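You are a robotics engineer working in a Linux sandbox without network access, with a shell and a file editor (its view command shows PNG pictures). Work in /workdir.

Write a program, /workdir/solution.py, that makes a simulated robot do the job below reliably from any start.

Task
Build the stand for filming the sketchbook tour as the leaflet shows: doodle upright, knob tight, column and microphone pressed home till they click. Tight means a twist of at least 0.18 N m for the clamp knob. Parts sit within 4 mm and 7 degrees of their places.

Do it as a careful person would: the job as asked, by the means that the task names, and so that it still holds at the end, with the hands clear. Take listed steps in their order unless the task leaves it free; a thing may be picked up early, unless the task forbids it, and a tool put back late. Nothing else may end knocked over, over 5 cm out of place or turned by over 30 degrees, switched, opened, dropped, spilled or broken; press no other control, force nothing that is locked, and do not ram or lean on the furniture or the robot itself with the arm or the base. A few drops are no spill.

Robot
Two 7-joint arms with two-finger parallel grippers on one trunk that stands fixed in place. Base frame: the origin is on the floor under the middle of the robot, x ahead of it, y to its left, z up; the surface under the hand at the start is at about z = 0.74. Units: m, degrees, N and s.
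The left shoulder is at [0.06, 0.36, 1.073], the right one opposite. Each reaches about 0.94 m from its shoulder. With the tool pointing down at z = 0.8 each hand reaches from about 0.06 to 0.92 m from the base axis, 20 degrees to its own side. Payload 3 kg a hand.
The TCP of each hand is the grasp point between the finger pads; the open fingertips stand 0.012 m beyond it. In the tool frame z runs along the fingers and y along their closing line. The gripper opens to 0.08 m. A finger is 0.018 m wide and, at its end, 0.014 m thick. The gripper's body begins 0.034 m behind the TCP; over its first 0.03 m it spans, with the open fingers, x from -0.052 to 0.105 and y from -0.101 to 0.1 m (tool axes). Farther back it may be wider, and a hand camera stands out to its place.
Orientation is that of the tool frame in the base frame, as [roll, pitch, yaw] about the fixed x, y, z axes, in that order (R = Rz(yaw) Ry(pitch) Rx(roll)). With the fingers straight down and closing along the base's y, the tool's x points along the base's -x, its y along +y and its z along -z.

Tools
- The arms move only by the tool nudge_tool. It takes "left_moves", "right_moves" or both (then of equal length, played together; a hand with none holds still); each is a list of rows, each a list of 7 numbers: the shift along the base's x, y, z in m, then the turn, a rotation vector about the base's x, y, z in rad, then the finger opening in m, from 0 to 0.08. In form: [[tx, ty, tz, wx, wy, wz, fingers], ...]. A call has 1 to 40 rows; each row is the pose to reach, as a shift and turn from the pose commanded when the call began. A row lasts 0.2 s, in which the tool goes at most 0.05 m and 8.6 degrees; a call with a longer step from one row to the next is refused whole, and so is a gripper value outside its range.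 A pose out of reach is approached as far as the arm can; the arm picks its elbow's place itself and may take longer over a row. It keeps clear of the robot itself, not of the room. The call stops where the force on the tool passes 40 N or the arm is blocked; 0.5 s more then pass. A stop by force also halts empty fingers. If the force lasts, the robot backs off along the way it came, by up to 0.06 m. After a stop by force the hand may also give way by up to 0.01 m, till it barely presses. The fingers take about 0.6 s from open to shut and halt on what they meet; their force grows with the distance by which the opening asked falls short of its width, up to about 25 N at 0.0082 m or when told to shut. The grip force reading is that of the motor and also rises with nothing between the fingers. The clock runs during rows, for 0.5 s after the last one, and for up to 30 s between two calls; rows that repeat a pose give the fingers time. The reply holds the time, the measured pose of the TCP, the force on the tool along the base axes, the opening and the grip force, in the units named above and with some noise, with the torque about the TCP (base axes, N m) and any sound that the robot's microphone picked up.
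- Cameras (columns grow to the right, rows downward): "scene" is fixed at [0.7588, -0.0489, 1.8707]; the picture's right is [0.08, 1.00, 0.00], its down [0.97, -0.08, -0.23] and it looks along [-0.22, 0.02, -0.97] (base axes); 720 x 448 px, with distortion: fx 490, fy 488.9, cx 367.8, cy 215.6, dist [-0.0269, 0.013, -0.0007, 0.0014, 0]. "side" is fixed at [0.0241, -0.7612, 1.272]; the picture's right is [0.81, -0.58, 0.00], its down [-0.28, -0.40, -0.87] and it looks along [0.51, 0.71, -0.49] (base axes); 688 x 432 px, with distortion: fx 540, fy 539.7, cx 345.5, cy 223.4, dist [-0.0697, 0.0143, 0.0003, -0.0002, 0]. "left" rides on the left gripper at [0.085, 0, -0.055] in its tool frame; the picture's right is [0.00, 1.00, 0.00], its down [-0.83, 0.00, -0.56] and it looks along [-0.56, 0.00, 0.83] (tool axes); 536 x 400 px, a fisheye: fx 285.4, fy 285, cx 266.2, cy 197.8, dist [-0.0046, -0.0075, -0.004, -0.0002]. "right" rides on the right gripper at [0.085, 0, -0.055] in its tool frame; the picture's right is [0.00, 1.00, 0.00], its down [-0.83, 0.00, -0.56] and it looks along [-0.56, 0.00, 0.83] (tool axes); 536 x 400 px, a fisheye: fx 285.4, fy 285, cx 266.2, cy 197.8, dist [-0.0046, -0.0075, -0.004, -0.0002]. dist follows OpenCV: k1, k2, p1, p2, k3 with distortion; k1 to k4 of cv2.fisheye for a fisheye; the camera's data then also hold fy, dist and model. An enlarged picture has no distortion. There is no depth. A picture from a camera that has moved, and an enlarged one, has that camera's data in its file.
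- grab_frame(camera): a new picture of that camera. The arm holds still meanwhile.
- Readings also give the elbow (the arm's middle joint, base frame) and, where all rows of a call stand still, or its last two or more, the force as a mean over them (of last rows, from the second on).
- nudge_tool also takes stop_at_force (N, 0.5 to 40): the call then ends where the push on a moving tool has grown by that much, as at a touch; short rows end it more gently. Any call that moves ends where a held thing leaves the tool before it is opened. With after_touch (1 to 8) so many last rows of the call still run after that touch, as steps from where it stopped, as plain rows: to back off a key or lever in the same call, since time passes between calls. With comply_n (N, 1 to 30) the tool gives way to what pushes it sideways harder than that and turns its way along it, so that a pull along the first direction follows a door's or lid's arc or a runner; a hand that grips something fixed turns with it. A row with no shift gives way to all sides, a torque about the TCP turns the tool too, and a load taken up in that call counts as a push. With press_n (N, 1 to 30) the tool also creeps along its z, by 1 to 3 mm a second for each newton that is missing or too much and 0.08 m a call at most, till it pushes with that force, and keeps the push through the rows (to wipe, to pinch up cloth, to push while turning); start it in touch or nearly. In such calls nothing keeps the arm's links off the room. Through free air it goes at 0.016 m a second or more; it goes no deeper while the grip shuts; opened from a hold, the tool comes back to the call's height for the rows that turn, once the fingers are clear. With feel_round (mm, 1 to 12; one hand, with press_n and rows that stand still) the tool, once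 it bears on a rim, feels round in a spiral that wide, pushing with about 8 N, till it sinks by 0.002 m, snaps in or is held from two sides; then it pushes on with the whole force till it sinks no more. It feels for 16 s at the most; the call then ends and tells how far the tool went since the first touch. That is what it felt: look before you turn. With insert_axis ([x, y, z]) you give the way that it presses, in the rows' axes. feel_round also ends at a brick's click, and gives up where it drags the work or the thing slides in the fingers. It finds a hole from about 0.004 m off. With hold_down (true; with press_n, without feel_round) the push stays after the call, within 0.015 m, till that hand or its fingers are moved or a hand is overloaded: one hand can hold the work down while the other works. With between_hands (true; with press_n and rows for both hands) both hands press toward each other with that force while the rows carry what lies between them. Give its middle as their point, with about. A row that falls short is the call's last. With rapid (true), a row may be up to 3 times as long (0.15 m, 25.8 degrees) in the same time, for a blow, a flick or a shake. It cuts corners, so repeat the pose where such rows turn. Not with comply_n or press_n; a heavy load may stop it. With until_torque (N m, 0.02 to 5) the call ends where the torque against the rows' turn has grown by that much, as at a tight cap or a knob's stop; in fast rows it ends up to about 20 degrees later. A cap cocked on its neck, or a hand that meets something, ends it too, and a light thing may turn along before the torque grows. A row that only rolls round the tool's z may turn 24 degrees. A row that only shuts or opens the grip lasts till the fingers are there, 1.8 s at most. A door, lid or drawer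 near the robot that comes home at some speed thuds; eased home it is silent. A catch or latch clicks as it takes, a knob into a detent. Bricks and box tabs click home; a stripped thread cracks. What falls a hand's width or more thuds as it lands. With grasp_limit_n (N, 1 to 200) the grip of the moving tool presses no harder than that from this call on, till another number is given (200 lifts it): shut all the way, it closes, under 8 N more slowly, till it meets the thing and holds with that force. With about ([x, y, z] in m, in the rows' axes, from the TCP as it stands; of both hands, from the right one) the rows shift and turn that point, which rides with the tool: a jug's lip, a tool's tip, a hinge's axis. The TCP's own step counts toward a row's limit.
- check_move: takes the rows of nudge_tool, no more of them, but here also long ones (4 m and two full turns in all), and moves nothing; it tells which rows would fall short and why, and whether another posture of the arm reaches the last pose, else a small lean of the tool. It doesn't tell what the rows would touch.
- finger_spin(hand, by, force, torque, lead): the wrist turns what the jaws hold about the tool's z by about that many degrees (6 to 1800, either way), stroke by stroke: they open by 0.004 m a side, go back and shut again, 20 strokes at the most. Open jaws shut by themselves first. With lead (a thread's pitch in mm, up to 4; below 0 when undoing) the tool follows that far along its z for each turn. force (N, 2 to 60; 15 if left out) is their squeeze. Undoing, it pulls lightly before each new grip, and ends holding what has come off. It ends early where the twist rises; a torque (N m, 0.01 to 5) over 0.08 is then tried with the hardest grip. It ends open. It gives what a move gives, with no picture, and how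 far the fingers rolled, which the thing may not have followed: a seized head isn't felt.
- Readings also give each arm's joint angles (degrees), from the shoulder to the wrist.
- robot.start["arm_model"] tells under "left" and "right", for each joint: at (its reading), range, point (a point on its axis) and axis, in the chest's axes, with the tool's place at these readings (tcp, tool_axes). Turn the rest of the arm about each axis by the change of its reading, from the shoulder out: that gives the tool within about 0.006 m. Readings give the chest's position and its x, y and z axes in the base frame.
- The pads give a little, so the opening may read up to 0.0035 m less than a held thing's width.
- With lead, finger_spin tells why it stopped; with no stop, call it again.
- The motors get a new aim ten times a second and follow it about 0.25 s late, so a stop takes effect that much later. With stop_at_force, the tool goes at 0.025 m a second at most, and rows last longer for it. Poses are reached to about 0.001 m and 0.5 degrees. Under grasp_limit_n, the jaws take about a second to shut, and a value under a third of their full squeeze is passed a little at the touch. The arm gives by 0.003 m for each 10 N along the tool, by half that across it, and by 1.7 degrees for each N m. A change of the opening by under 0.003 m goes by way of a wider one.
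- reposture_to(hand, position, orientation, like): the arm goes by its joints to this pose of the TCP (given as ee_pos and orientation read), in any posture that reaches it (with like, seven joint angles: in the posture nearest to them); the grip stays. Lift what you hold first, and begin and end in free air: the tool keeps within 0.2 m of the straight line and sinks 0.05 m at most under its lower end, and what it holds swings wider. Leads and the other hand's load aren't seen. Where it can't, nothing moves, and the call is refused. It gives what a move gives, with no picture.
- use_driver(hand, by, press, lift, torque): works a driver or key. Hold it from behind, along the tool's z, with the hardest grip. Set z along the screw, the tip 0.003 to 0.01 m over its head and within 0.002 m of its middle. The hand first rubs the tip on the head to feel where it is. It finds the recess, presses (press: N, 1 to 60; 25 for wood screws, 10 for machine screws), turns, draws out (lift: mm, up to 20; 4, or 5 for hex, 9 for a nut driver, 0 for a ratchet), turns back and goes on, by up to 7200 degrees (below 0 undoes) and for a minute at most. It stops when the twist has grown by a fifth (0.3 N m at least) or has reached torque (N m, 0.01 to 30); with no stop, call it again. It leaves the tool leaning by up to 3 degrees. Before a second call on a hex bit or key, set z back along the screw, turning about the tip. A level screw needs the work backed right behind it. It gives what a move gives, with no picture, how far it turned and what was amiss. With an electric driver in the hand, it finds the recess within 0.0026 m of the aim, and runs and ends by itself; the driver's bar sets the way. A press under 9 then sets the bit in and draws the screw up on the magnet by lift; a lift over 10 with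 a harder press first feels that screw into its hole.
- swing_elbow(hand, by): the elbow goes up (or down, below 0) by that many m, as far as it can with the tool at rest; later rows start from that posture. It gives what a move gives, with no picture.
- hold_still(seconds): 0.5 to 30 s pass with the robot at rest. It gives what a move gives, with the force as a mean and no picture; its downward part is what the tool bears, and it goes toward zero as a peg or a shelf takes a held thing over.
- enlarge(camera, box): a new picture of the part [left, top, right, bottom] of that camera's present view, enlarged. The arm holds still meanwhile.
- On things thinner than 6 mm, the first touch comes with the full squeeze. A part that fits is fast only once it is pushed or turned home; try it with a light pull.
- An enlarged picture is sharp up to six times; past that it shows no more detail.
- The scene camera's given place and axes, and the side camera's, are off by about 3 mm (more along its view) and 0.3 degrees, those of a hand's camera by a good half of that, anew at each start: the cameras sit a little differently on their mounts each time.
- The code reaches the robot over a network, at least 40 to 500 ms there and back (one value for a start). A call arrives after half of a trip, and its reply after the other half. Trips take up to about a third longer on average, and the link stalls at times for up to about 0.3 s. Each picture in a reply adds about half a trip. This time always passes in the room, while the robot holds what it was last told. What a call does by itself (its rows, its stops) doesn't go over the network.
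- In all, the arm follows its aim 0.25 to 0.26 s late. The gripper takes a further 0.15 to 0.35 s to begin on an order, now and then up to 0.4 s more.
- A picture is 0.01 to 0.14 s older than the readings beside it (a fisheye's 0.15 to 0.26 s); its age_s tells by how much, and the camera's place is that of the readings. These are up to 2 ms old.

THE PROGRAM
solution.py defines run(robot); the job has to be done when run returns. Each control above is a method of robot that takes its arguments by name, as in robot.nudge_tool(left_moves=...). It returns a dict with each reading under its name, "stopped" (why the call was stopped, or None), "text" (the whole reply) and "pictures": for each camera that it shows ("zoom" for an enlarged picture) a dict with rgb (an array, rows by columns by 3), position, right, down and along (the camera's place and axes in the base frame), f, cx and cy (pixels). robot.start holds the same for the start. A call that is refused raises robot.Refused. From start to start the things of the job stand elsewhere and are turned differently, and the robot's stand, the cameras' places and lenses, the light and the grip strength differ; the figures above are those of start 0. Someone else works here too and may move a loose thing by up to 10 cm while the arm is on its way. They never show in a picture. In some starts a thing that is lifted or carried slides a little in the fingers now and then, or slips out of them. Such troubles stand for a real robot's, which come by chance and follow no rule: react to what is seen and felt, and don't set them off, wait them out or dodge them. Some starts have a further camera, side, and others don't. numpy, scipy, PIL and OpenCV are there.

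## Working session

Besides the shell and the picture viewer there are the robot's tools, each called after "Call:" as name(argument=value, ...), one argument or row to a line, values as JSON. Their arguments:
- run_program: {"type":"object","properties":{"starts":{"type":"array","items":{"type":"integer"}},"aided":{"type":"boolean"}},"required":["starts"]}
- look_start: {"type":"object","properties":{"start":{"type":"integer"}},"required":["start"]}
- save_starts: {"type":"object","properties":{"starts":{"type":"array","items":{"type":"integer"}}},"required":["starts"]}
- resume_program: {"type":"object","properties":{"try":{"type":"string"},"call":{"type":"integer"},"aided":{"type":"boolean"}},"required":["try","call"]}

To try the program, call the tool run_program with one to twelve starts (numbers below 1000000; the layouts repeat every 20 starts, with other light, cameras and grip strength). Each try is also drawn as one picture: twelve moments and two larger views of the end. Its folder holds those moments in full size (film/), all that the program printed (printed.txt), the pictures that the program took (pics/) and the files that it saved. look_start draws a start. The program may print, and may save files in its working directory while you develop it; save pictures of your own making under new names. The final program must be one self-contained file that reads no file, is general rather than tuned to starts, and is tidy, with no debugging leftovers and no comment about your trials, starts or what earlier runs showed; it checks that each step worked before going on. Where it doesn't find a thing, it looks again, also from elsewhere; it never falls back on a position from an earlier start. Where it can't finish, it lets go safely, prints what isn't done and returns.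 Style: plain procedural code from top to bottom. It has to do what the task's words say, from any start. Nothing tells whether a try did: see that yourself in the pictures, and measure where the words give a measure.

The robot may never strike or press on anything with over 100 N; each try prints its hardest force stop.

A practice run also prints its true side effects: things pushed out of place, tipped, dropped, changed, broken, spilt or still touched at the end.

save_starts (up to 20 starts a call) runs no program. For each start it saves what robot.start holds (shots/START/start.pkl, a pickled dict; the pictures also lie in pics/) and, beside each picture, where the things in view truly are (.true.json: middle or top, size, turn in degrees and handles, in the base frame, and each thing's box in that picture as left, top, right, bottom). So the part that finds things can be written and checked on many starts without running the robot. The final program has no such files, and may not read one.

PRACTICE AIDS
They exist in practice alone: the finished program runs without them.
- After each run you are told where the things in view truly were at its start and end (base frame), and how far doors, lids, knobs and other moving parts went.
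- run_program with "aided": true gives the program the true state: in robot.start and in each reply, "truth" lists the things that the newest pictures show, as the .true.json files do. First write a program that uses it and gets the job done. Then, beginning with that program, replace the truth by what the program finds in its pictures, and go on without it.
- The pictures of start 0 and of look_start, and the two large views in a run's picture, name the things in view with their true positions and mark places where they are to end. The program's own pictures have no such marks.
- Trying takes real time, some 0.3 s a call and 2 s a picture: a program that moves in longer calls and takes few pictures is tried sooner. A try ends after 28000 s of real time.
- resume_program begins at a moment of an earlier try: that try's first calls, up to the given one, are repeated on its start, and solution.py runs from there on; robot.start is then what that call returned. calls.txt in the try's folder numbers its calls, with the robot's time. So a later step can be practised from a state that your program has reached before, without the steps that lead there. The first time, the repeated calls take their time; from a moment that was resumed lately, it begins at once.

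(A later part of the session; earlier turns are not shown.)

```bash
cd /workdir; cat dev/p4_find.py
```

```text
# ---------------------------------------------------------------- finding things

CAMERA = pose((0.085, 0, -0.055)) @ pose(turn=(0, -34.16, 0)) @ pose(turn=(0, 0, 90))
BASE_BLUE = np.array([94.0, 125.0, 136.0])
TABLE_AREA = (0.24, -0.72), (0.98, 0.56)
PARTS = ['battery', 'rest', 'book', 'column', 'long spacer', 'ring light', 'short spacer', 'arm', 'knob',
         'microphone', 'camera']
FELT_TOP = 28.3 * MM    # the TCP over the table when the fingertips touch the base
SURE = 0.35
FINE = (3, 2, 1.5, 1, 0.7, 0.5, 0.5)
RAISED = {'book': 8 * MM, 'column': 4 * MM}
DULL = ('rest', 'ring light', 'arm', 'column', 'long spacer')


def middle_of(name, T):
    return carry(T, MODELS[name]['middle'])


def lowest(name, T):
    return carry(T, MODELS[name]['faces'])[..., 2].min()


def laid_flat(name, T):
    """T turned about the part's middle until its most upright axis is quite upright."""
    axis = T[:3, np.argmax(abs(T[2, :3]))]
    return nudged(T, np.concatenate([np.zeros(3), np.cross(axis * np.sign(axis[2]), UP)]), middle_of(name, T))


def outline_points(name, T, margin=0.0):
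    points = carry(T, MODELS[name]['shell'][::20])
    return points + margin * unit(points - points.mean(0))


def level_at(job, points):
    """Height of the surface under some points."""
    level = np.full(np.shape(points)[:-1], job.table)
    for name, top in [('left board', 6), ('right board', 6), ('base', 14.3)]:
        if name in job.where:
            inside = (abs(carry(inverse(job.where[name]), points)[..., :2]) < MODELS[name]['half'][:2]).all(-1)
            level = np.where(inside, job.table + top * MM, level)
    return level


def blockers(job):
    found = [(MODELS[name], T) for name, T in job.where.items() if 'board' not in name]
    if job.held:
        found.append((MODELS[job.held.name], tool(job, job.held.hand) @ job.held.grip))
    return found


def hand_view(job, hand, points):
    """An enlarged picture of some points from a hand's camera."""
    lens = job.robot.start['pictures'][hand]
    height, width = lens['rgb'].shape[:2]
    local = carry(inverse(tool(job, hand) @ CAMERA), points)
    angle = np.minimum(np.arctan2(np.linalg.norm(local[:, :2], axis=1), local[:, 2]), 0.8)
    pixels = [lens['cx'], lens['cy']] + lens['f'] * angle[:, None] * unit(local[:, :2])
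    half = np.clip(np.ptp(pixels, axis=0).max() / 2 + 14, 50, 170)
    middle = np.clip((pixels.min(0) + pixels.max(0)) / 2, half, [width - 1 - half, height - 1 - half])
    picture = call(job, 'enlarge', camera=hand, box=[int(n) for n in (*(middle - half), *(middle + half))])
    view = make_view(picture['pictures']['zoom'], hand, job.gain[hand])
    view['T'] = view['T'] @ job.mount[hand]
    view['blockers'] = blockers(job) + [(gripper_model(job.readings[hand + '_opening']), tool(job, hand))]
    return view


def scene_view(job):
    """The whole picture of the scene camera, put together from enlarged parts, with both hands out of the way."""
    for hand in HANDS:
        park(job, hand)
    height, width = job.robot.start['pictures']['scene']['rgb'].shape[:2]
    tiles = []
    for row in range(3):
        for column in range(3):
            left, top = column * (width - 12) // 3, row * (height - 8) // 3
            box = [left, top, left + (width - 12) // 3 + 12, top + (height - 8) // 3 + 8]
            tiles.append(call(job, 'enlarge', camera='scene', box=box)['pictures']['zoom'])
    picture = stitch(tiles)
    view = make_view(picture, 'scene', table_gain(make_view(picture, 'scene'), job.table))
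    view['T'] = view['T'] @ job.mount['scene']
    view['blockers'] = [(MODELS[name], job.where[name]) for name in job.fitted[1:]]
    return view


def aim(point, reach, yaw, pitch):
    """The tool pose whose camera looks at a point from so far; at pitch -34 it looks straight down."""
    T = pose(turn=(0, 0, yaw)) @ pose(turn=(0, -pitch, 0)) @ DOWN
    return shifted(T, point - carry(T @ CAMERA, (0, 0, reach)))


def in_sight_of(T, points, things):
    """Whether nothing stands between the camera at a tool pose and some points."""
    middle = points.mean(0)
    way = (T @ CAMERA)[:3, 3] - middle
    out = (things - middle) @ unit(way)
    near = things[(out > np.linalg.norm(points - middle, axis=1).max()) & (out < np.linalg.norm(way))] - middle
    return np.linalg.norm(np.cross(near, unit(way)), axis=1).min(initial=1) > 10 * MM


def view_from(job, hand, poses, points):
    """A view of some points from the first of the tool poses that is clear and in reach, or None."""
    things = obstacles(job)
    for T in poses:
        if hand_gap(job, T, WIDE, things) > 20 * MM and in_sight_of(T, points, things) and arm_fits(job, hand, T, things):
            job.opening[hand] = WIDE
            travel(job, hand, T)
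            return hand_view(job, hand, points)
    return None


def views_round(job, hand, points, reach, sides):
    """Views of some points from several sides (yaw, pitch), as far as the arm gets there."""
    side, middle = HANDS[hand], (points.min(0) + points.max(0)) / 2
    for yaw, pitch in sides:
        poses = [aim(middle, reach + further, side * yaw * share, pitch + more)
                 for more in (0, 10, -12, 20, -25) for share in (1, 0.6) for further in (0, 0.04, 0.1)]
        view = view_from(job, hand, poses, points)
        if view:
            yield view


def touch_base(job, hand):
    """The base's pose at the height that the fingertips find on its top."""
    base = job.where['base']
    touching = tool_pose(carry(base, FELT_TOP * UP), -45 * HANDS[hand])
    job.opening[hand] = 0.02
    travel(job, hand, backed(touching, 0.025))
    touched = feel(job, hand, backed(touching, -0.01), 3, 2 * MM)
    error = tool(job, hand)[2, 3] - touching[2, 3]
    feel(job, hand, backed(touching, 0.025), 12)
    if not touched or abs(error) > 8 * MM:
        raise Setback('the %s hand does not feel the base where it is seen' % hand)
    return shifted(base, error * UP)


def calibrate(job, hand):
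    """Learns from views of the base, and from a touch on it, how a hand's camera sits on its mount and how it tints."""
    model, base = MODELS['base'], job.where['base']
    views = list(views_round(job, hand, outline_points('base', base), 0.24, [(30, -30), (65, -12), (0, 5), (-60, -10)]))
    if len(views) > 2:
        skin, colours, _ = visible_skin(views[0], model, base)
        gain = BASE_BLUE / np.median(sample(views[0]['rgb'], project(views[0], skin[colours == 'blue'])), axis=0)
        views = [dict(view, rgb=view['rgb'] * np.float32(gain), slopes={}) for view in views]
        T, mount = fit_with_camera(views, model, base, (20, 20, 10, 0.01, 0.01, 5))
        scores = [agreement([dict(view, T=view['T'] @ mount)], model, T) for view in views]
        if min(scores) > SURE and np.mean(scores) > 0.55:
            job.where['base'] = T
            T, mount = fit_with_camera(views, model, touch_base(job, hand), (20, 20, 0.01, 0.01, 0.01, 5))
            job.where['base'], job.table = T, T[2, 3]
            job.mount[hand], job.gain[hand] = job.mount[hand] @ mount, job.gain[hand] * gain
            return
    raise Setback('the %s camera does not make out the base' % hand)


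def blanked(job, view, name):
    """The view with the known things painted out that might be taken for a part."""
    rgb = view['rgb'].copy()
    for other, T in job.where.items():
        if other != name and 'board' not in other and (name in DULL or other == 'leaflet' and name in PARTS):
            faces = MODELS[other]['faces']
            faces = carry(T, faces[faces[..., 2].max(1) > 15 * MM] if other == 'base' else faces)
            for quad in project(view, faces[carry(inverse(view['T']), faces)[..., 2].max(1) > 0.02]):
                cv2.fillConvexPoly(rgb, np.int32(quad), (0, 0, 255))
    return dict(view, rgb=rgb, slopes={}, blockers=[])


def find_clutter(job, view):
    """Points round any large coloured heap, such as a cloth, that belongs to no known thing."""
    rgb, shown, grid = floor_plan(view, (0.2, -0.95), (1.1, 0.7), job.table + 0.03, 5 * MM)
    heap = np.uint8(shown & (likeness(tones(rgb) * [1, 1, 0] + [0, 0, 4.5], 'yellow') > 0.2))
    heap = cv2.morphologyEx(cv2.morphologyEx(heap, cv2.MORPH_CLOSE, np.ones((3, 3))), cv2.MORPH_OPEN, np.ones((9, 9)))
    depth = cv2.distanceTransform(heap, cv2.DIST_L2, 3) * 5 * MM
    job.clutter = grid[depth > 0] + np.minimum(2.5 * depth[depth > 0], 0.085)[:, None] * UP


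def find_table(job, view):
    """The edges (outward normal, offset) of the table top: round the large patches of its colour, the boards and the base."""
    rgb, shown, grid = floor_plan(view, (0.2, -0.9), (0.95, 0.7), job.table, 5 * MM)
    bare = np.uint8(shown & (abs(tones(rgb) - tones(TABLE_COLOUR)) < (0.025, 0.04, 0.45)).all(-1))
    _, patches, sizes, _ = cv2.connectedComponentsWithStats(cv2.morphologyEx(bare, cv2.MORPH_OPEN, np.ones((7, 7))))
    large = 1 + np.flatnonzero(sizes[1:, 4] > max(400, 0.2 * sizes[1:, 4].max(initial=0)))
    feet = [carry(T, MODELS[name]['shell']) for name, T in job.where.items() if name == 'base' or 'board' in name]
    return ConvexHull(np.concatenate(feet + [grid[np.isin(patches, large)]])[:, :2]).equations


def spot(job, view, name, area=TABLE_AREA, least=0.2, fallen=False):
    """Looks for a thing in the scene camera's view and notes where it seems to be. Tells how well it was seen."""
    raised = 0 if fallen else RAISED.get(name, 0)
    level = job.table + (3 * MM + raised if name in PARTS else 0)
    for score, T in sightings(blanked(job, view, name), name, ways_to_lie(name, fallen), *area, level, 7)[:1]:
        if score > least:
            ray = middle_of(name, T) - view['T'][:3, 3]
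            sunk = (level_at(job, middle_of(name, T)) + raised if name in PARTS else job.table) - lowest(name, T)
            job.where[name] = shifted(T if name in PARTS else levelled(T), ray * sunk / ray[2])
            return score
    return 0


def survey(job):
    """Finds the base, calibrates the cameras on it, and finds everything else in the scene camera's picture."""
    view = scene_view(job)
    if not spot(job, view, 'base', least=0.1):
        raise Setback('the base is not to be seen')
    seen = job.where['base']
    x, y = seen[:2, 3]
    areas = {'leaflet': ((x + 0.17, y - 0.3), (x + 0.45, y + 0.3)),
             'left board': ((x - 0.2, y + 0.2), (x + 0.2, y + 0.45)),
             'right board': ((x - 0.2, y - 0.45), (x + 0.2, y - 0.2))}
    find_clutter(job, view)
    spot(job, view, 'leaflet', areas['leaflet'], 0)
    for hand in HANDS:
        calibrate(job, hand)
    seen = fit([cropped(view, 'base', seen)], MODELS['base'], seen, (20, 20, 1, 0.02, 0.02, 1), (3, 3, 2, 2, 1.5, 1.5))
    correction = inverse(view['T']) @ job.where['base'] @ inverse(seen) @ view['T']
    job.mount['scene'], view['T'] = job.mount['scene'] @ correction, view['T'] @ correction
    for name, area in areas.items():
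        spot(job, view, name, area, 0)
    unsure = [name for name in [name for name in PARTS if name not in DULL] + list(DULL) if spot(job, view, name) < 0.46]
    for name in unsure:
        find_again(job, name)
    job.table_top = find_table(job, view)


def move_stand(job, T):
    """Notes that the base, with all that is on it, stands in another pose."""
    change = T @ inverse(job.where['base'])
    for name in job.fitted:
        job.where[name] = change @ job.where[name]


def measure_stand(job, hand):
    """Measures where the base stands, from two sides."""
    base = job.where['base']
    views = list(views_round(job, hand, outline_points('base', base), 0.24, [(45, -15), (-45, -15)]))
    if views:
        score, T = best_fit(views, 'base', [base], (8, 8, 0.1, 0.02, 0.02, 4))
        if score > SURE + 0.1:
            return move_stand(job, T)
    raise Setback('the base is not where it was')


def take_stock(job):
    """Looks from above for things that are no longer where they were."""
    view = scene_view(job)
    find_clutter(job, view)
    base = job.where['base']
    score = agreement([cropped(view, 'base', base)], MODELS['base'], base, 1.5 * MM)
    if score < 0.4 and spot(job, view, 'base', (base[:2, 3] - 0.13, base[:2, 3] + 0.13), score + 0.1):
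        found, job.where['base'] = job.where['base'], base
        move_stand(job, found)
        measure_stand(job, nearer_hand(found[:3, 3]))
    for name in PARTS:
        if name not in job.fitted:
            score = 0
            if name in job.where:
                T = job.where[name]
                score = best_fit([cropped(view, name, T)], name, [T], (2, 2, 1, 1, 1, 2), (2, 1.5))[0]
            if score < SURE:
                spot(job, view, name, least=max(0.2, score + 0.15), fallen=True)


def best_fit(views, name, starts, spread, reaches=(8, 6, 5, 4, 3, 2, 1.5, 1, 0.7, 0.5), axes=np.eye(3)):
    """Score and pose of the best fit from several starts."""
    if name == 'knob':
        starts = [start @ pose(turn=(0, 0, yaw)) for start in starts for yaw in (0, 13, -13)]
    fits = [fit(views, MODELS[name], start, spread, reaches, axes) for start in starts]
    return max(((agreement(views, MODELS[name], T), T) for T in fits), key=lambda entry: entry[0])


def jostled(name, T, steps, axes=np.eye(3)):
    """T after each of some shifts and turns (three mm, three degrees) along and about the axes."""
    about = middle_of(name, T)
    return [nudged(T, np.concatenate([axes @ step[:3] * MM, axes @ np.radians(step[3:])]), about) for step in steps]


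def doodle_upright(views, T):
    """The book's pose, or that half a turn on: the one with the blue sky toward +x and the sand toward -x."""
    sky = np.array([(x, y, 6.5) for x in np.linspace(12, 19, 6) for y in np.linspace(-26, 26, 20)]) * MM
    blueness = 0
    for view in views:
        tone = [tones(sample(view['rgb'], project(view, carry(T, sky * [side, 1, 1])))) for side in (1, -1)]
        blueness += np.median(tone[0][:, 1] - tone[0][:, 0]) - np.median(tone[1][:, 1] - tone[1][:, 0])
    return T if blueness > 0 else T @ pose(turn=(0, 0, 180))


def accept(job, views, name, T):
    """Notes a part's pose if it is possible, enough of it is in sight and every view bears it out. Tells whether it is so."""
    model = MODELS[name]
    in_sight = max(unblocked(view, model, T, model['skin'][::5]).mean() for view in views)
    if in_sight < 0.12 or lowest(name, T) < job.table - 7 * MM or min(agreement([view], model, T) for view in views) < SURE:
        return False
    job.where[name] = doodle_upright(views, T) if name == 'book' else T
    return True


def recognise(job, views, name):
    """Fits a part that lies about where it is thought to be, flat if the views allow. Tells whether it is there.

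    One view alone says little about tilt."""
    T, single = job.where[name], len(views) == 1
    level, loose = (10, 10, 3, 0.5, 0.5, 20), (10, 10, 5, 8, 8, 20)
    heights = [(0, 0, dz, 0, 0, 0) for dz in (0, -4, 5, 11)]
    tilts = [(0, 0, 6, a, b, 0) for a, b in [(14, 0), (-14, 0), (0, 14), (0, -14)]]
    score, best = best_fit(views, name, jostled(name, laid_flat(name, T), heights), level)
    trials = [(0.78, jostled(name, T, heights), level if single else loose),
              (SURE + 0.05 if single else 0.55, [start for T in (T, best) for start in jostled(name, T, tilts, T[:3, :3])], loose)]
    for enough, starts, spread in trials:
        if score < enough:
            tilted_score, tilted = best_fit(views, name, starts, spread)
            if tilted_score > score + 0.04 and lowest(name, tilted) > job.table - 4 * MM:
                score, best = tilted_score, tilted
    return accept(job, views, name, best)


def nearer_hand(place):
    return 'left' if place[1] > 0 else 'right'


def look_round(job, name, place):
    """Searches for a part round a place with a hand's camera. Tells whether it was found."""
    place = np.array([*place[:2], level_at(job, place)])
    first = None
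    for hand in sorted(HANDS, key=lambda hand: -HANDS[hand] * place[1]):
        for view in views_round(job, hand, place + 0.13 * AROUND * [1, 1, 0], 0.2, [(0, -25), (-60, 0), (60, 0)]):
            if first is None:
                first = view
                found = sightings(blanked(job, view, name), name, ways_to_lie(name, True),
                                  place[:2] - 0.11, place[:2] + 0.11, place[2], 8)
                starts = [start for score, T in found if score > 0.2
                          for start in jostled(name, T, [(0, 0, dz, 0, 0, 0) for dz in (0, 9)])]
                if not starts:
                    return False
            elif accept(job, [first, view], name, best_fit([first, view], name, starts, (10, 10, 8, 12, 12, 20))[1]):
                return True
        if first is not None and view is not first:
            break
    return False


def look_closer(job, name):
    """Measures a part from two sides. Tells whether it is about where it is thought to be."""
    hand, points = nearer_hand(middle_of(name, job.where[name])), outline_points(name, job.where[name], 20 * MM)
    views = list(islice(views_round(job, hand, points, 0.17, [(-50, 0), (50, 0), (0, -25), (-100, 0)]), 2))
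    return len(views) > 1 and recognise(job, views, name)


def find_again(job, name):
    """Searches for a part where it seems to be, where it was lost, and then all over the table. Tells whether it was found."""
    places = [job.last_seen[name]] if name in job.last_seen else []
    if name in job.where:
        places.insert(0, middle_of(name, job.where[name]))
        if look_closer(job, name):
            return True
    grid = [np.array([x, y, job.table]) for x in (0.38, 0.56, 0.74) for y in np.arange(-0.62, 0.5, 0.18)]
    first = places[-1] if places else job.where['base'][:3, 3]
    for place in places + sorted(grid, key=lambda place: np.linalg.norm(place[:2] - first[:2])):
        if look_round(job, name, place):
            return True
    job.lost.append(name)
    job.where.pop(name, None)
    return False


def refresh_neighbours(job, view, name):
    """Refits the things round a part, so that the fingers can be kept off them."""
    middle = middle_of(name, job.where[name])
    for other, T in job.where.items():
        near = np.linalg.norm(outline_points(other, T) - middle, axis=1).min() < MODELS[name]['radius'] + 0.05
        if near and other != name and other not in job.fitted:
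            spread = (4, 4, 0.1, 0.05, 0.05, 2) if other not in PARTS else (4, 4, 3, 2, 2, 8)
            score, found = best_fit([view], other, [T], spread)
            if score > SURE and alike(other, found, T, 20 * MM, 15):
                job.where[other] = found


def measure_grip(job, spread):
    """A view of the held part, and the score and pose of a fit that stays close to how it is thought to sit."""
    held = job.held
    now = tool(job, held.hand)
    view = hand_view(job, held.hand, outline_points(held.name, now @ held.grip, 6 * MM))
    return view, *best_fit([view], held.name, [now @ held.grip], spread, FINE, now[:3, :3])


def check_grip(job):
    """Measures how the held part sits in the fingers. Tells whether it was made out.

    One view says little about depth, so a slide has to fit clearly better to be believed."""
    held = job.held
    now = tool(job, held.hand)
    view, score, found = measure_grip(job, (0.3, 0.5, 0.3, 0.3, 1, 0.3))
    fall = np.degrees(np.arctan2(-now[2, 0], -now[2, 2]))
    axes = (now @ pose(turn=(0, fall, 0)))[:3, :3]
    for gain, slides, spread in [(0.05, [(0, 0), (0, 5)], (0.3, 0.5, 4, 0.4, 5, 0.4)),
                                 (0.12, [(0, 0), (6, 0), (-6, 0), (0, 10)], (3, 0.5, 3, 3, 5, 3))]:
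        if score < 0.78 - gain:
            starts = [now @ pose((0, 0, 0), (0, fall, 0)) @ pose((x * MM, 0, z * MM), (0, turn - fall, 0)) @ held.grip
                      for x, z in slides for turn in (0, 12, -12)]
            slid_score, slid = best_fit([view], held.name, starts, spread, axes=axes)
            if slid_score > score + gain:
                score, found = slid_score, slid
    if score > SURE:
        held.grip = inverse(now) @ found
    return score > SURE
```

```bash
cd /workdir; cat dev/p5_plan.py
```

```text
# ---------------------------------------------------------------- choosing how to hold a part

# What a part sits on, its place there (mm), and the height above its place at which it meets the stand (mm).
SEATS = {
    'battery': ('base', (55.2, -62.1, 16), 5.8),
    'rest': ('base', (-30, 0, 15.8), 7),
    'book': ('rest', (0, 0, 17.2), 3.5),
    'column': ('base', (70.3, 0, 17.4), 26.3),
    'long spacer': ('column', (0, 0, 30.2), 149.1),
    'ring light': ('column', (0, 0, 90.2), 89.1),
    'short spacer': ('column', (0, 0, 112.2), 67.1),
    'arm': ('column', (0, 0, 147.2), 32.1),
    'knob': ('column', (0, 0, 169.2), 10.1),
    'microphone': ('arm', (-48, 0, 10), 6.8),
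    'camera': ('arm', (-100.3, 0, -6), 16),
}
SLEEVES = ('long spacer', 'ring light', 'short spacer', 'arm')
SAGGING = ('ring light', 'arm')

# Middle of a hold (mm), direction in which the fingers close (degrees from x, or None for z), width (mm),
# how far the TCP may stay short of the middle (mm, the first is best), and what speaks against the hold.
HOLDS = {
    'battery': [((x, 0, 10), 90, 30, (11.5, 14), abs(x) / 12) for x in (0, 12, 20)]
    + [((0, 0, 10), 0, 64, (11.5, 14), 2), ((0, 0, 10), None, 20, (4, 9), 2)],
    'rest': [((0, y, 4), 0, 58, (10, 12, 15), y / 10) for y in (0, 14)] + [((0, 35.7, 14), 0, 58.4, (4, 9), 2.5)],
    'book': [((0, y, 1), 0, 49, (5.5, 8.8, 12), abs(y) / 10) for y in (0, 12, -12)],
    'column': [((0, 0, z), 90, 16, (3, 6, 8), abs(z - 90) / 25) for z in (90, 105, 75, 115, 60, 150, 156)],
    'long spacer': [((0, 0, z), 90, 26, (0, 4, 8), 0.3 * k) for k, z in enumerate((50, 55, 40, 30))]
    + [((0, 0, 30), None, 60, (4, 8), 3)],
    'ring light': [((x, 0, 5.5), 90, 16, (8.5, 11), 0.3 * k) for k, x in enumerate((-38, -28))]
    + [((-100 + 42 * np.cos(a), 42 * np.sin(a), 7.4), np.degrees(a), 16, (6.5, 9), 2.5)
       for a in np.radians([45, -45, 90, -90])],
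    'short spacer': [((0, 0, z), 90, 26, (0, 4, 8), 0.3 * k) for k, z in enumerate((30, 25, 17.5))]
    + [((0, 0, 17.5), None, 35, (4, 8), 3)],
    'arm': [((x, 0, 4.8), 90, 21.6, (9.2, 11.5), 0.5 * k) for k, x in enumerate((-50, -34, -62, -26))]
    + [((-100, 0, 2.5), 90, 65.6, (11.3,), 3)],
    'knob': [((0, 0, 11), 90, 31, (3.7, 6.5, 9.3), 0), ((0, 0, 9), None, 18, (2, 6), 3)],
    'microphone': [((0, 0, 28.5), 90, 21.2, (3.7, 7, 9.5), 0), ((0, 0, 9), 90, 16, (6, 9), 4)],
    'camera': [((0, 0, 24), 90, 56, (6, 10), 0), ((0, 0, 24), 0, 40, (6, 10), 0.5), ((0, 0, 18.3), None, 36.6, (3, 8), 2)],
}


def seat(job, name):
    parent, place, _ = SEATS[name]
    return job.where[parent] @ pose(np.array(place) * MM)


def equals(name, T):
    """The poses that are as good as T; the book has a way up."""
    return [T] if name == 'book' else twins(name, T)


@lru_cache(None)
def grips(name):
    """All ways to hold a part: what speaks against each, the tool's pose in the part's frame, and the width."""
    found = []
    for middle, across, width, shorts, cost in HOLDS[name]:
        site = pose(np.array(middle) * MM, (90, 0, 0) if across is None else (0, 0, across - 90))
        boxes = gripper_boxes(min(WIDE, (width + 8) * MM))
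        for quarter, more, flip in product(range(0, 360, 90), (-30, -15, -7.5, 0, 7.5, 15, 30, 45), (0, 180)):
            T = site @ pose(turn=(0, quarter + more, 0)) @ DOWN @ pose(turn=(0, 0, flip))
            collar_hidden = name in SAGGING and inverse(T)[0, 3] < 0
            for k, short in enumerate(shorts):
                if box_gap(backed(T, short * MM), *boxes, MODELS[name]['shell']) > 0.9 * MM:
                    found.append((cost + 0.8 * k + (more != 0) + 4 * collar_hidden, backed(T, short * MM), width * MM))
    return [np.array(column) for column in zip(*found)]


def strain(job, hand, poses, steepest=92):
    """How awkward each of many tool poses is for an arm; infinite if out of reach or in the table."""
    lean = np.degrees(np.arccos(np.clip(-poses[..., 2, 2], -1, 1)))
    wrist = poses[..., :2, 3] - 0.207 * poses[..., :2, 2] - (0.06, 0.36 * HANDS[hand])
    yaw = np.arctan2(-poses[..., 1, 0] - poses[..., 0, 1], poses[..., 1, 1] - poses[..., 0, 0])
    twist = (np.degrees(yaw - np.arctan2(wrist[..., 1], wrist[..., 0])) + 40 * HANDS[hand] + 180) % 360 - 180
    reach = np.linalg.norm(wrist, axis=-1)
    middles, halves = gripper_boxes(0.02)
    low = poses[..., 2, 3] + (poses[..., 2, :3] @ middles.T - abs(poses[..., 2, :3]) @ halves.T).min(-1)
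    cost = (lean / 32) ** 2 + (twist / 140) ** 4 + (twist / 200) ** 2 + (reach / 0.76) ** 6
    return np.where((lean < steepest) & (reach < 0.81) & (low > job.table), cost, np.inf)


def fall_for(name, hold):
    """How far over its place a sleeve has to be let go, for the hand to stay clear of the column."""
    middles, halves = gripper_boxes(0.04)
    lines = [(0, 0, 179.3), (3, 0, 179.3), (-3, 0, 179.3), (8, 8, 168), (8, -8, 168), (-8, 8, 168), (-8, -8, 168)]
    depths = np.arange(0, 90, 1.5)
    points = (np.array(lines)[:, None] - depths[:, None] * UP - SEATS[name][1]) * MM
    inside = (abs(carry(inverse(hold), points)[:, :, None] - middles[:6]) < halves[:6] + 1.2 * MM).all(3).any((0, 2))
    return (depths[inside].max() + 1.5) * MM if inside.any() else 0.0


def crowding(job, poses, opening, exact, rough):
    """What speaks against some tool poses for their nearness to things; infinite if one would touch."""
    boxes, least = gripper_boxes(opening), 12 * MM
    for T in poses:
        least = min(least, box_gap(T, *boxes, rough, far=12 * MM))
        if least < 2 * MM or box_gap(T, *boxes, exact, job.table, 2 * MM) < 0.9 * MM:
            return np.inf
    return (12 - least / MM) ** 2 / 25


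def rate_pick(job, hand, T, width, exact, rough):
    """The cost of taking a part with this tool pose, and the opening for it."""
    for extra, room in [(0, 14 * MM), (1, 8 * MM)]:
        opening = min(WIDE, width + room)
        cost = crowding(job, [backed(T, by) for by in (0, 0.02, 0.045, HOVER)] + [shifted(T, LIFT * UP)], opening, exact, rough)
        if cost < np.inf and all(arm_fits(job, hand, backed(T, by), exact, rough) for by in (0, HOVER)):
            return cost + extra + 3 * job.shunned.count(sign_of(hand, T)), opening
    return np.inf, None


def rate_place(job, hand, T, width, exact, rough, rise):
    """The cost of letting go of a part with this tool pose, coming from so far above."""
    stops = [T, shifted(T, rise * UP), backed(T, 0.02), backed(T, 0.04)]
    cost = crowding(job, stops, min(WIDE, width + 7 * MM), exact, rough)
    if cost < np.inf and all(arm_fits(job, hand, stop, exact, rough) for stop in stops[:2]):
        return cost + 3 * job.shunned.count(sign_of(hand, T)), None
    return np.inf, None


def cheapest(costs, rate, bound):
    """Cost, number and detail of the best option under a bound, rating no more of them than needed."""
    best = np.inf, None, None
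    for k in np.argsort(costs):
        if costs[k] >= min(bound, best[0]):
            break
        extra, detail = rate(k)
        if costs[k] + extra < min(bound, best[0]):
            best = costs[k] + extra, k, detail
    return best


def rolled(poses, degrees):
    """Tool poses tipped about the TCP, so that one finger stands higher than the other."""
    out = poses.copy()
    axes = unit(np.cross(poses[..., :3, 1], UP)).reshape(-1, 3)
    turns = Rotation.from_rotvec(axes * np.radians(degrees)).as_matrix().reshape(poses.shape[:-2] + (3, 3))
    out[..., :3, :3] = turns @ poses[..., :3, :3]
    return out


def ways_to_pick(name, T):
    """For each grip the tool poses that give it on a part that lies so, and what speaks against their rolls."""
    picks = np.array(equals(name, T)) @ grips(name)[1][:, None]
    rolls, roll_costs = ([0, 8, -8, 15, -15], [0, 1.6, 1.6, 3, 3]) if name == 'column' else ([0, 7, -7], [0, 3, 3])
    return np.concatenate([rolled(picks, roll) for roll in rolls], axis=1), np.repeat(roll_costs, picks.shape[1])


def surroundings(job, name, poses):
    """Points on the well known and on the roughly known things near some poses of a part."""
    known = [other for other in job.where if other in job.fitted or 'board' in other]
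    clouds = [np.concatenate([carry(job.where[other], MODELS[other]['shell']) for other in known]),
              obstacles(job, known + [name])]
    tree = cKDTree(np.array(poses)[:, :2, 3])
    return [points[tree.query(points[:, :2])[0] < reach] for points, reach in zip(clouds, (0.33, 0.5))]


def plan_move(job, name, goals, onto_stand, like=None):
    """The easiest hand and grip that take a part from where it lies to one of some poses, or None.

    With like, only that plan's hand and grips that are turned about as its are weighed."""
    start = job.where[name]
    exact, rough = surroundings(job, name, [start])
    at_pick = np.concatenate([exact, carry(start, MODELS[name]['shell'])]), rough
    at_place = surroundings(job, name, goals)
    costs, holds, widths = grips(name)
    ends = np.array([T for goal in goals for T in equals(name, goal)])
    (picks, roll_costs), places = ways_to_pick(name, start), ends @ holds[:, None]
    if like:
        roll_costs = np.where(np.einsum('ijkl,kl->ij', picks[..., :3, :3], like.pick[:3, :3]) > 2.8, roll_costs, np.inf)
    falls = np.zeros(places.shape[:2])
    if onto_stand and name in SLEEVES:
        for k, twin in np.argwhere((places[..., 2, 2] < 0.05) & np.isfinite(roll_costs + costs[:, None]).any(1)[:, None]):
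            same = np.flatnonzero(ends[:twin, 2, 2] * ends[twin, 2, 2] > 0)
            falls[k, twin] = falls[k, same[0]] if len(same) else fall_for(name, inverse(goals[0]) @ places[k, twin])
    places[..., 2, 3] += falls
    rise = (SEATS[name][2] + 15) * MM if onto_stand else 0.03
    choices = []
    for hand in [like.hand] if like else HANDS:
        pick_costs = strain(job, hand, picks) + roll_costs
        place_costs = strain(job, hand, places, 3 if onto_stand and name == 'knob' else 92) + falls / (5 * MM)
        least = costs + pick_costs.min(1) + place_costs.min(1)
        choices += [(least[k], k, hand, pick_costs[k], place_costs[k]) for k in np.flatnonzero(least < np.inf)]
    best, bound = None, 22
    for least, k, hand, pick_costs, place_costs in sorted(choices, key=lambda choice: choice[0]):
        if least >= bound:
            break
        pick_cost, i, opening = cheapest(
            pick_costs, lambda i: rate_pick(job, hand, picks[k, i], widths[k], *at_pick),
            bound - costs[k] - place_costs.min())
        place_cost, j, _ = cheapest(
            place_costs, lambda j: rate_place(job, hand, places[k, j], widths[k], *at_place, rise - falls[k, j]),
            bound - costs[k] - pick_cost)
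        if place_cost < np.inf:
            bound = costs[k] + pick_cost + place_cost
            goal = goals[j * len(goals) // len(ends)]
            best = SimpleNamespace(name=name, hand=hand, grip=inverse(ends[j] @ holds[k]) @ goal, width=widths[k],
                                   pick=picks[k, i], place=places[k, j], opening=opening, start=start, goal=goal,
                                   onto_stand=onto_stand, fall=falls[k, j], cost=bound)
    return best


def sign_of(hand, T):
    """A coarse name for a tool pose, by which one that failed is known again."""
    return hand, *np.rint(T[:3, 3] / 0.02), *np.rint(2 * T[:3, 0])


def free_places(job, name, turn, apart=0.0, side=0):
    """Poses in which a part that is turned so has room, the best for each of some yaws.

    They are so far apart from the stand and, if it can be, on one side of the table."""
    things = obstacles(job, [name])
    stand = job.where['base'][:3, 3]
    spots = np.array([(x, y, 0) for x in np.arange(0.34, 0.76, 0.02) for y in np.arange(-0.72, 0.55, 0.02)])
    spots[:, 2] = level_at(job, spots)
    inside = -spots[:, :2] @ job.table_top[:, :2].T - job.table_top[:, 2]
    trees = {z: cKDTree(things[things[:, 2] > z + 2 * MM, :2]) for z in set(spots[:, 2])}
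    tall = cKDTree(things[things[:, 2] > job.table + 0.028, :2]).query(spots[:, :2])[0]
    away = np.linalg.norm(spots[:, :2] - stand[:2], axis=1)
    places = []
    for yaw in range(0, 360 if any(turn) else PERIOD[name] or 1, 45):
        T = pose(turn=(0, 0, yaw)) @ resting(name, turn)
        outline = carry(T, MODELS[name]['shell'][::1 + len(MODELS[name]['shell']) // 60])
        feet, room = spots[:, None] + outline, np.zeros(len(spots))
        to_edge = (inside - (outline[:, :2] @ job.table_top[:, :2].T).max(0)).min(1)
        level = (level_at(job, feet) == spots[:, 2:]).all(1) & (spots[:, 2] < job.table + 0.01)
        for z, tree in trees.items():
            some = (spots[:, 2] == z) & level & (away > apart) & (to_edge > 0.03)
            room[some] = tree.query(feet[some, :, :2], distance_upper_bound=0.06)[0].min(1)
        merit = np.minimum(room, 0.06) + 0.5 * np.minimum(tall, 0.16) + 0.5 * np.minimum(to_edge, 0.08)
        merit += 0.5 * np.minimum(side * spots[:, 1], 0) - 0.1 * abs(spots[:, 0] - 0.52) - 0.05 * abs(away - 0.3)
        if room.max() > 12 * MM:
            places.append(shifted(T, spots[np.argmax(np.where(room > 12 * MM, merit, -1))]))
    return places


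def plan_aside(job, name, turn, apart=0.0):
    """A move that lays a part on a free spot, turned so, on the side of either hand; or None."""
    for side in (0, 1, -1):
        places = free_places(job, name, turn, apart, side)
        plan = plan_move(job, name, places, False) if places else None
        if plan:
            return plan
    return None


def turns_to_rest_in(name):
    return TUMBLES[name] if name == 'column' else [(0, 0, 0)] + TUMBLES[name]


def imagined(job, where, fitted=()):
    """A copy of the job in which some parts are elsewhere."""
    return SimpleNamespace(**{**vars(job), 'where': {**job.where, **where}, 'fitted': [*job.fitted, *fitted]})


def pick_cost(job, name, limit=12):
    """How hard it is to take a part at all, up to a limit."""
    start = job.where[name]
    exact, rough = surroundings(job, name, [start])
    costs, _, widths = grips(name)
    picks, roll_costs = ways_to_pick(name, start)
    found = limit
    for hand in HANDS:
        def rate(k):
            hold, twin = divmod(k, picks.shape[1])
            return rate_pick(job, hand, picks[hold, twin], widths[hold], exact, rough)
        found = min(found, cheapest((costs[:, None] + roll_costs + strain(job, hand, picks)).ravel(), rate, found)[0])
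    return found


def plan_clearing(job):
    """A move that takes a part out of the way before the growing stand keeps the hands from it, or None."""
    later = job
    for name in PARTS:
        if name in job.fitted:
            continue
        if name in job.where and name not in job.cleared and pick_cost(later, name) > pick_cost(job, name) + 4:
            plan = plan_aside(job, name, (0, 0, 0), 0.22)
            if plan:
                return plan
        later = imagined(later, {name: seat(later, name)}, [name])
    return None


def uprightness(name, T):
    return max(twin[2, 2] for twin in twins(name, T))


def plan_fitting(job, name):
    """The next move of a part: to its place, or where that is hard, to a spot from which it is easier; or None."""
    best = plan_move(job, name, [seat(job, name)], True)
    if best is None and pick_cost(job, name, 20) == 20:
        return None
    bound = best.cost - 4 if best else np.inf
    for turn in turns_to_rest_in(name):
        first = plan_aside(job, name, turn) if bound > 5 else None
        if first:
            then = plan_move(imagined(job, {name: first.goal}), name, [seat(job, name)], True)
            gain = uprightness(name, first.goal) - uprightness(name, job.where[name])
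            if then or gain > 0.3 or gain > -0.3 and name not in job.cleared:
                cost = 0.5 * first.cost + (then.cost if then else 60 - 20 * gain)
                if cost < bound:
                    best, bound = first, cost
        if best and bound < 35 and not any(turn):
            break
    return best


def plan_making_room(job, name):
    """A move that takes away the nearest loose part that keeps the hands from another one, or None."""
    here = outline_points(name, job.where[name])
    gaps = {other: cKDTree(here).query(outline_points(other, job.where[other]))[0].min() for other in PARTS
            if other in job.where and other != name and other not in job.fitted + job.cleared}
    for other in sorted(gaps, key=gaps.get):
        for turn in turns_to_rest_in(other) if gaps[other] < 0.12 and pick_cost(job, other) < 12 else []:
            plan = plan_aside(job, other, turn)
            if plan:
                return plan
    return None


def plan_next(job, name):
    """The next move toward getting a part into its place."""
    plan = (plan_clearing(job) if name == 'column' else None) or plan_fitting(job, name) or plan_making_room(job, name)
    if plan is None:
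        raise Setback('no grip takes the %s toward its place' % name)
    return plan
```

```bash
cd /workdir; cat dev/p6_job.py
```

```text
# ---------------------------------------------------------------- picking up

def replan(job, plan):
    """The plan brought up to date with what has been seen since; None if it no longer makes sense."""
    goals = [seat(job, plan.name) if plan.onto_stand else plan.goal]
    fresh = plan_move(job, plan.name, goals, plan.onto_stand, plan)
    if fresh and fresh.cost < plan.cost + 4:
        if plan.onto_stand or alike(plan.name, fresh.start, plan.start, 15 * MM, 8):
            return fresh
    return None


def side_look(job, plan):
    """A view of a part from beside the way that the hand will take to it."""
    start = tool(job, plan.hand)[:3, 3]
    beside = [plan.pick @ pose((x, y, -z)) for z in (0.11, 0.15) for x, y in [(0, 0.08), (0, -0.08), (0.06, 0), (-0.05, 0)]]
    beside[:2] = sorted(beside[:2], key=lambda T: np.linalg.norm(T[:3, 3] - start))
    view = view_from(job, plan.hand, beside + [backed(plan.pick, 0.11)],
                     outline_points(plan.name, job.where[plan.name], 45 * MM))
    if view is None:
        job.shunned.append(sign_of(plan.hand, plan.pick))
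        raise Setback('there is no room to look at the %s' % plan.name)
    return view


def approach(job, plan):
    """Takes the hand close over a part, measuring it from two sides. Gives the final plan, or None if a new one is due."""
    name, hand = plan.name, plan.hand
    views = [side_look(job, plan)]
    for _ in range(3):
        if not recognise(job, views, name):
            raise Setback('the %s is not where it was' % name)
        if len(views) == 1:
            refresh_neighbours(job, views[0], name)
        plan = replan(job, plan)
        if plan is None:
            if len(views) == 1 and not look_closer(job, name):
                raise Setback('the %s is not where it was' % name)
            return None
        job.opening[hand] = plan.opening
        if len(views) > 1 and arrived(job, hand, backed(plan.pick, HOVER), 12 * MM, 10):
            return plan
        travel(job, hand, backed(plan.pick, HOVER), [plan.pick])
        views.append(hand_view(job, hand, outline_points(name, job.where[name], 10 * MM)))
    return None


def pick_up(job, plan):
    """Shuts the fingers on a part that the hand is close over, and sees whether it lines up with them or stays as it lay."""
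    name, hand = plan.name, plan.hand
    set_fingers(job, hand, plan.opening)
    settle(job, hand, backed(plan.pick, HOVER - 0.025))
    if feel(job, hand, plan.pick) and not arrived(job, hand, plan.pick, 2 * MM, 2):
        job.shunned.append(sign_of(hand, plan.pick))
        raise Setback('the fingers met something on their way to the %s' % name)
    view = hand_view(job, hand, outline_points(name, job.where[name], 6 * MM))
    score, lay = best_fit([view], name, [job.where[name]], (2, 2, 1, 1, 1, 3), FINE)
    if score < 0.8 * SURE:
        raise Setback('the %s is no longer between the fingers' % name)
    set_fingers(job, hand, 0)
    if abs(job.readings[hand + '_opening'] - plan.width + MM) > 3.5 * MM:
        job.shunned.append(sign_of(hand, plan.pick))
        raise Setback('the fingers did not close on the %s' % name)
    now = tool(job, hand)
    off = inverse(now) @ plan.pick
    plan.grip = pose(off[:3, 3] * [1, 0, 1], np.degrees(turn_between(np.eye(4), off)) * [0, 1, 0]) @ plan.grip
    job.held = plan
    del job.where[name]
    view, score, found = measure_grip(job, (1, 0.6, 0.3, 0.5, 1, 0.5))
    if degrees_between(found, nearest_twin(name, lay, found)) > 2:
        askew_score, askew = best_fit([view], name, [nearest_twin(name, lay, found)], (1, 2, 0.5, 3, 1, 3), FINE, now[:3, :3])
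        if askew_score > score + 0.08:
            score, found = askew_score, askew
    if score > SURE:
        plan.grip = inverse(now) @ found


def depth_in_seat(job):
    """How far the held part has gone into or onto what it is to sit on; None if it is not over its place."""
    name = job.held.name
    if SEATS[name][0] in job.fitted:
        x, y, z = (inverse(seat(job, name)) @ tool(job, job.held.hand) @ job.held.grip)[:3, 3]
        if np.hypot(x, y) < 8 * MM:
            return SEATS[name][2] * MM - z
    return None


def lift(job, rise):
    """Raises the held part straight up, and at least clear of its place if it is there."""
    hand, depth = job.held.hand, depth_in_seat(job)
    if depth is not None:
        rise = max(rise, depth + 15 * MM)
    if rise > MM and feel(job, hand, shifted(tool(job, hand), rise * UP), 12):
        name = job.held.name
        let_go(job)
        raise Setback('the %s does not come free' % name)


# ---------------------------------------------------------------- putting down

def bring(job, goal, height):
    """The tool pose that holds the part so high over a pose."""
    return shifted(goal, height * UP) @ inverse(job.held.grip)


def height_over(job, goal):
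    return (tool(job, job.held.hand) @ job.held.grip)[2, 3] - goal[2, 3]


def let_go(job):
    """Opens the fingers a little and draws them back."""
    held, job.held = job.held, None
    job.where[held.name] = tool(job, held.hand) @ held.grip
    set_fingers(job, held.hand, min(WIDE, held.width + 7 * MM))
    if feel(job, held.hand, backed(tool(job, held.hand), 0.04)):
        raise Setback('the fingers caught on the %s' % held.name)


def hover_over(job, goal, height):
    """Carries the held part to so high over a pose. Tells whether it is then seen to be there."""
    for _ in range(3):
        travel(job, job.held.hand, bring(job, goal, height), [bring(job, goal, job.held.fall)])
        if check_grip(job) and arrived(job, job.held.hand, bring(job, goal, height), 8 * MM, 5):
            return True
    return False


def put_down(job, goal):
    """Sets the held part down on the table or a board."""
    hover_over(job, goal, 0.05)
    if not feel(job, job.held.hand, bring(job, goal, 0.02), 4):
        feel(job, job.held.hand, bring(job, goal, -8 * MM), 3, 2 * MM)
    let_go(job)


def put_aside(job):
    """Sets the held part down on a free spot that suits the grip it is in, or else just as it is held."""
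    held = job.held
    as_held = tuple(np.degrees(turn_between(np.eye(4), tool(job, held.hand) @ held.grip)))
    for turn in turns_to_rest_in(held.name) + [as_held]:
        goals = [T for place in free_places(job, held.name, turn, 0, HANDS[held.hand]) for T in twins(held.name, place)]
        for fall in (0, 3 * MM, 8 * MM, 20 * MM) if goals else ():
            places, near = shifted(np.array(goals), fall * UP) @ inverse(held.grip), surroundings(job, held.name, goals)
            best = cheapest(strain(job, held.hand, places),
                            lambda k: rate_place(job, held.hand, places[k], held.width, *near, 0.03), 22)[1]
            if best is not None:
                return put_down(job, shifted(goals[best], fall * UP))
    raise Setback('there is no room to put the %s down' % held.name)


# ---------------------------------------------------------------- fitting

CLICKING = ('column', 'microphone')
FASTENED = CLICKING + ('knob',)
TIGHT = 0.3
PITCH = 1.0
PLAY = {'book': 1.2, 'rest': 1.8, 'knob': 1.8, 'microphone': 1.8}


def refit_parent(job, hand, name):
    """Measures what a part is to sit on, with the hand that brings it; where that is hidden, the base.

    A view that grazes the table cannot tell farther from higher, and is believed only across its line of sight."""
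    parent, _, entry = SEATS[name]
    reach = max(0.04, MODELS[name]['radius']) if parent != 'base' else 0.09
    looks = [(parent, carry(seat(job, name), entry * MM * UP + reach * AROUND), SURE),
             ('base', outline_points('base', job.where['base']), 0.25)]
    for thing, points, enough in looks:
        view, start = hand_view(job, hand, points), job.where[thing]
        sight = unit(points.mean(0) - view['T'][:3, 3])
        grazing = max(0, 1 - 2 * sight[2] ** 2)
        axes = pose(turn=(0, 0, np.degrees(np.arctan2(sight[1], sight[0]))))[:3, :3]
        rest = 0.15 + 2 * grazing, 0.02, 0.02
        score, T = best_fit([view], thing, [start], (0.4 - 0.35 * grazing, 0.4, *rest, 0.02), FINE, axes)
        moved_score, moved = best_fit([view], thing, [start], (4 * (1.01 - grazing) ** 3, 4, *rest, 2), axes=axes)
        if moved_score > max(score + 0.08, 0.42):
            score, T = moved_score, moved
        if score > enough:
            T[2, 3] = start[2, 3]
            if thing == 'column':
                T = shifted(start, T[:3, 3] - start[:3, 3])
            if thing in ('base', 'column') or distance(start, T) > 2.5 * MM:
                return move_stand(job, T @ inverse(start) @ job.where['base'])
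            job.where[thing] = T
            return
    raise Setback('the stand is not where it was')


def press(job, force, rows, **options):
    """Pushes the held part straight down with a force."""
    hand = job.held.hand
    play(job, hand, [tool(job, hand)] * rows, press_n=force, insert_axis=[0, 0, -1], **options)


def lower(job, goal, until):
    """Lowers the held part by touch while it yields. Tells whether it got down to a height."""
    hand = job.held.hand
    for _ in range(5):
        before = height_over(job, goal)
        feel(job, hand, shifted(tool(job, hand), (job.held.fall - before - 2 * MM) * UP), 7, 4 * MM if before > 0.04 else 2 * MM)
        if height_over(job, goal) < until:
            return True
        if before - height_over(job, goal) < 0.5 * MM:
            break
    return False


def slip_in(job, goal, until):
    """Lowers the held part into its place. Where it meets a rim, it is lifted a little and tried to each side."""
    name, hand = job.held.name, job.held.hand
    step = PLAY.get(name, 2.5) * MM
    offsets = [far * step * np.array([np.cos(a), np.sin(a), 0])
               for far, first in [(1, 0), (1.8, 30)] for a in np.radians(first + np.array([0, 180, 60, 240, 120, 300]))]
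    for offset in offsets + [np.zeros(3)]:
        if lower(job, goal, until):
            return True
        height = height_over(job, goal)
        if height < (SEATS[name][2] - 16) * MM:
            break
        feel(job, hand, shifted(tool(job, hand), 2.5 * MM * UP), 12)
        feel(job, hand, bring(job, shifted(goal, offset), height + 2.5 * MM))
    press(job, 10, 10, feel_round=2)
    return height_over(job, goal) < until or lower(job, goal, until)


def click_home(job, goal):
    """Presses the held part down until it is heard to click or is all the way in."""
    job.sounds = ''
    if not slip_in(job, goal, 4.5 * MM):
        return False
    for force in (15, 22, 30):
        press(job, force, 8)
        if 'snap' in job.sounds or 'click' in job.sounds:
            return True
    return height_over(job, goal) < 1.2 * MM


def screw_tight(job, goal):
    """Sets the knob on the thread and turns it until the twist is well over what counts as tight.

    A knob that binds while it still stands high is taken off again."""
    if not slip_in(job, goal, 8.7 * MM):
        return False
    hand = job.held.hand
    for _ in range(5):
        reply = call(job, 'finger_spin', hand=hand, by=1440, force=20, torque=TIGHT, lead=PITCH)
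        if 'torque asked for' in str(reply['stopped']):
            if height_over(job, goal) < 4.5 * MM:
                return True
            call(job, 'finger_spin', hand=hand, by=-1440, force=40, lead=-PITCH)
            break
    let_go(job)
    raise Setback('the knob does not come tight')


def in_place(job, name):
    """Whether a part is on its seat; the ring light and the arm sag on the column until they are clamped."""
    T, goal = job.where[name], seat(job, name)
    off = nearest_twin(name, T, goal)[:3, 3] - goal[:3, 3]
    angle = degrees_between(T, goal) if name == 'book' else misfit(name, T, goal)[1]
    if name in SLEEVES:
        return np.linalg.norm(off[:2]) < 5 * MM and abs(off[2]) < 4 * MM and angle < 13
    return np.linalg.norm(off) < 3.5 * MM and angle < 5.5


def sits_well(job, hand, name):
    """Whether a part that was let go is seen in its place. It is noted where it is."""
    goal, released = seat(job, name), job.where[name]
    points = outline_points(name, goal, 10 * MM)
    starts = [goal @ pose((0, 0, 0.2 * MM * sag), (0, -sag, 0)) for sag in ((0, 2.5, 5, 8) if name in SAGGING else (0,))]
    views = [hand_view(job, hand, points)]
    score, job.where[name] = best_fit(views, name, starts, (2, 2, 2, 2, 2, 5), FINE)
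    if score < 0.5 or not in_place(job, name):
        views += views_round(job, hand, points, 0.17, [(-50, 0), (50, 0)])
        score, job.where[name] = best_fit(views, name, starts + [released, shifted(goal, 6 * MM * UP)], (4, 4, 4, 6, 6, 8))
    if score > SURE and not in_place(job, name):
        measure_stand(job, hand)
    return score > SURE and in_place(job, name)


def note_fitted(job, name):
    """Counts a part as one with the stand. Tightening the knob straightens what sagged."""
    job.fitted.append(name)
    for part in job.fitted[1:]:
        if part not in SAGGING or 'knob' in job.fitted:
            job.where[part] = seat(job, part)


def go_home(job, goal, attempt):
    """Takes the held part the last bit of its way. Tells whether it got there."""
    name = job.held.name
    if name in CLICKING:
        return click_home(job, goal)
    if name == 'knob':
        return screw_tight(job, goal)
    return slip_in(job, goal, job.held.fall + (6 if name in SLEEVES else 2 + attempt) * MM)


def put_in_place(job):
    """Carries the held part to its place, gets it home, lets go and checks it."""
    name, hand = job.held.name, job.held.hand
    entry = SEATS[name][2] * MM
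    started = name in FASTENED and (depth_in_seat(job) or 0) > 2 * MM
    for attempt in range(3):
        if attempt or not started:
            lift(job, 0 if attempt else LIFT)
            if not hover_over(job, seat(job, name), entry + 15 * MM):
                raise Setback('the %s has shifted too far in the fingers' % name)
            refit_parent(job, hand, name)
            settle(job, hand, bring(job, seat(job, name), entry + 4 * MM))
        if go_home(job, seat(job, name), attempt):
            break
    else:
        raise Setback('the %s does not go home' % name)
    let_go(job)
    if name not in FASTENED and not sits_well(job, hand, name):
        job.last_seen[name] = middle_of(name, seat(job, name))
        raise Setback('the %s does not sit in its place' % name)
    note_fitted(job, name)
    if name == 'knob':
        park(job, hand)


def move_part(job, plan):
    """Takes a part where a plan says, unless a closer look calls for a new plan."""
    if plan.onto_stand and plan.name == 'column':
        measure_stand(job, plan.hand)
    plan = approach(job, plan)
    if plan:
        pick_up(job, plan)
        if plan.onto_stand:
            return put_in_place(job)
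        lift(job, LIFT)
        put_down(job, plan.goal)
        job.cleared.append(plan.name)


def free_hands(job):
    """Puts down what is held and draws the fingers back from whatever they are near."""
    if job.held:
        lift(job, 0)
        put_aside(job)
    for hand in HANDS:
        if hand not in job.parked:
            if job.opening[hand] == 0:
                set_fingers(job, hand, min(WIDE, job.readings[hand + '_opening'] + 8 * MM))
            if hand_gap(job, tool(job, hand), WIDE, obstacles(job)) < 20 * MM:
                feel(job, hand, backed(tool(job, hand), 0.06), 8)


def fit_part(job, name):
    """Gets one part into its place, taking stock and starting afresh after each setback.

    Where a setback comes again, the tool poses of that plan count for less from then on."""
    doubtful, setbacks = name if name in job.last_seen or name not in job.where else None, []
    for _ in range(20):
        plan = None
        try:
            if doubtful:
                free_hands(job)
                take_stock(job)
                if not find_again(job, doubtful):
                    raise Setback('the %s is nowhere to be seen' % doubtful)
                doubtful = None
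            if name not in FASTENED and in_place(job, name):
                return note_fitted(job, name)
            plan = plan_next(job, name)
            move_part(job, plan)
        except Setback as setback:
            print('Setback:', setback)
            doubtful = doubtful or (plan.name if plan else name)
            if plan and str(setback) in setbacks:
                job.shunned += [sign_of(plan.hand, T) for T in (plan.pick, plan.place)]
            setbacks.append(str(setback))
        if name in job.fitted:
            return
        if job.lost.count(doubtful) > 1:
            break
    raise Setback('the %s could not be fitted' % name)


# ---------------------------------------------------------------- the job

def begin(job):
    """Takes both hands out of the scene camera's way and finds the things."""
    for _ in range(5):
        try:
            for hand in HANDS:
                if hand not in job.parked:
                    move(job, hand, shifted(tool(job, hand), (-0.05, 0, 1.1 - tool(job, hand)[2, 3])))
                    park(job, hand)
            return survey(job)
        except Setback as setback:
            print('Setback:', setback)
    raise Setback('the things on the table are not to be made out')


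def look_over(job):
    """Looks at the finished stand from two sides. Loose parts that are not seen in their places count as not fitted."""
    hand = nearer_hand(job.where['base'][:3, 3])
    measure_stand(job, hand)
    points = np.concatenate([outline_points(name, job.where[name]) for name in PARTS])
    views = list(views_round(job, hand, points, 0.26, [(-70, 15), (70, 15)]))
    for name in ('battery', 'book', 'camera'):
        model, goal = MODELS[name], seat(job, name)
        if any(unblocked(view, model, goal, model['skin']).mean() > 0.15 for view in views):
            score, job.where[name] = best_fit(views, name, [goal], (1.5, 1.5, 1.5, 1.5, 1.5, 3), FINE)
            if score < 0.25 or not in_place(job, name):
                job.fitted.remove(name)
                job.last_seen[name] = middle_of(name, goal)


def build(job):
    """Fits all parts in the leaflet's order, and once more any that the last look does not find in place."""
    for inspected in (False, True):
        for name in PARTS:
            if name not in job.fitted:
                fit_part(job, name)
        if not inspected:
            look_over(job)


def withdraw(job):
    """Sets down whatever is held and takes both hands clear."""
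    for _ in range(3):
        try:
            free_hands(job)
            for hand in HANDS:
                park(job, hand)
            return
        except Setback as setback:
            print('Setback:', setback)


def run(robot):
    job = SimpleNamespace(robot=robot, readings=dict(robot.start), sounds='', table=0.74, table_top=None, where={},
                          last_seen={}, fitted=['base'], cleared=[], held=None, clutter=np.zeros((0, 3)), parked=set(),
                          shunned=[], lost=[], arms={hand: read_arm(robot.start, hand) for hand in HANDS},
                          opening={hand: WIDE for hand in HANDS}, gain={hand: np.ones(3) for hand in HANDS},
                          mount={camera: np.eye(4) for camera in ('left', 'right', 'scene')})
    try:
        begin(job)
        build(job)
    except Setback as setback:
        print('Giving up:', setback)
    withdraw(job)
    missing = [name for name in PARTS if name not in job.fitted]
    print('Not fitted: ' + ', '.join(missing) if missing else 'The stand is built.')
```

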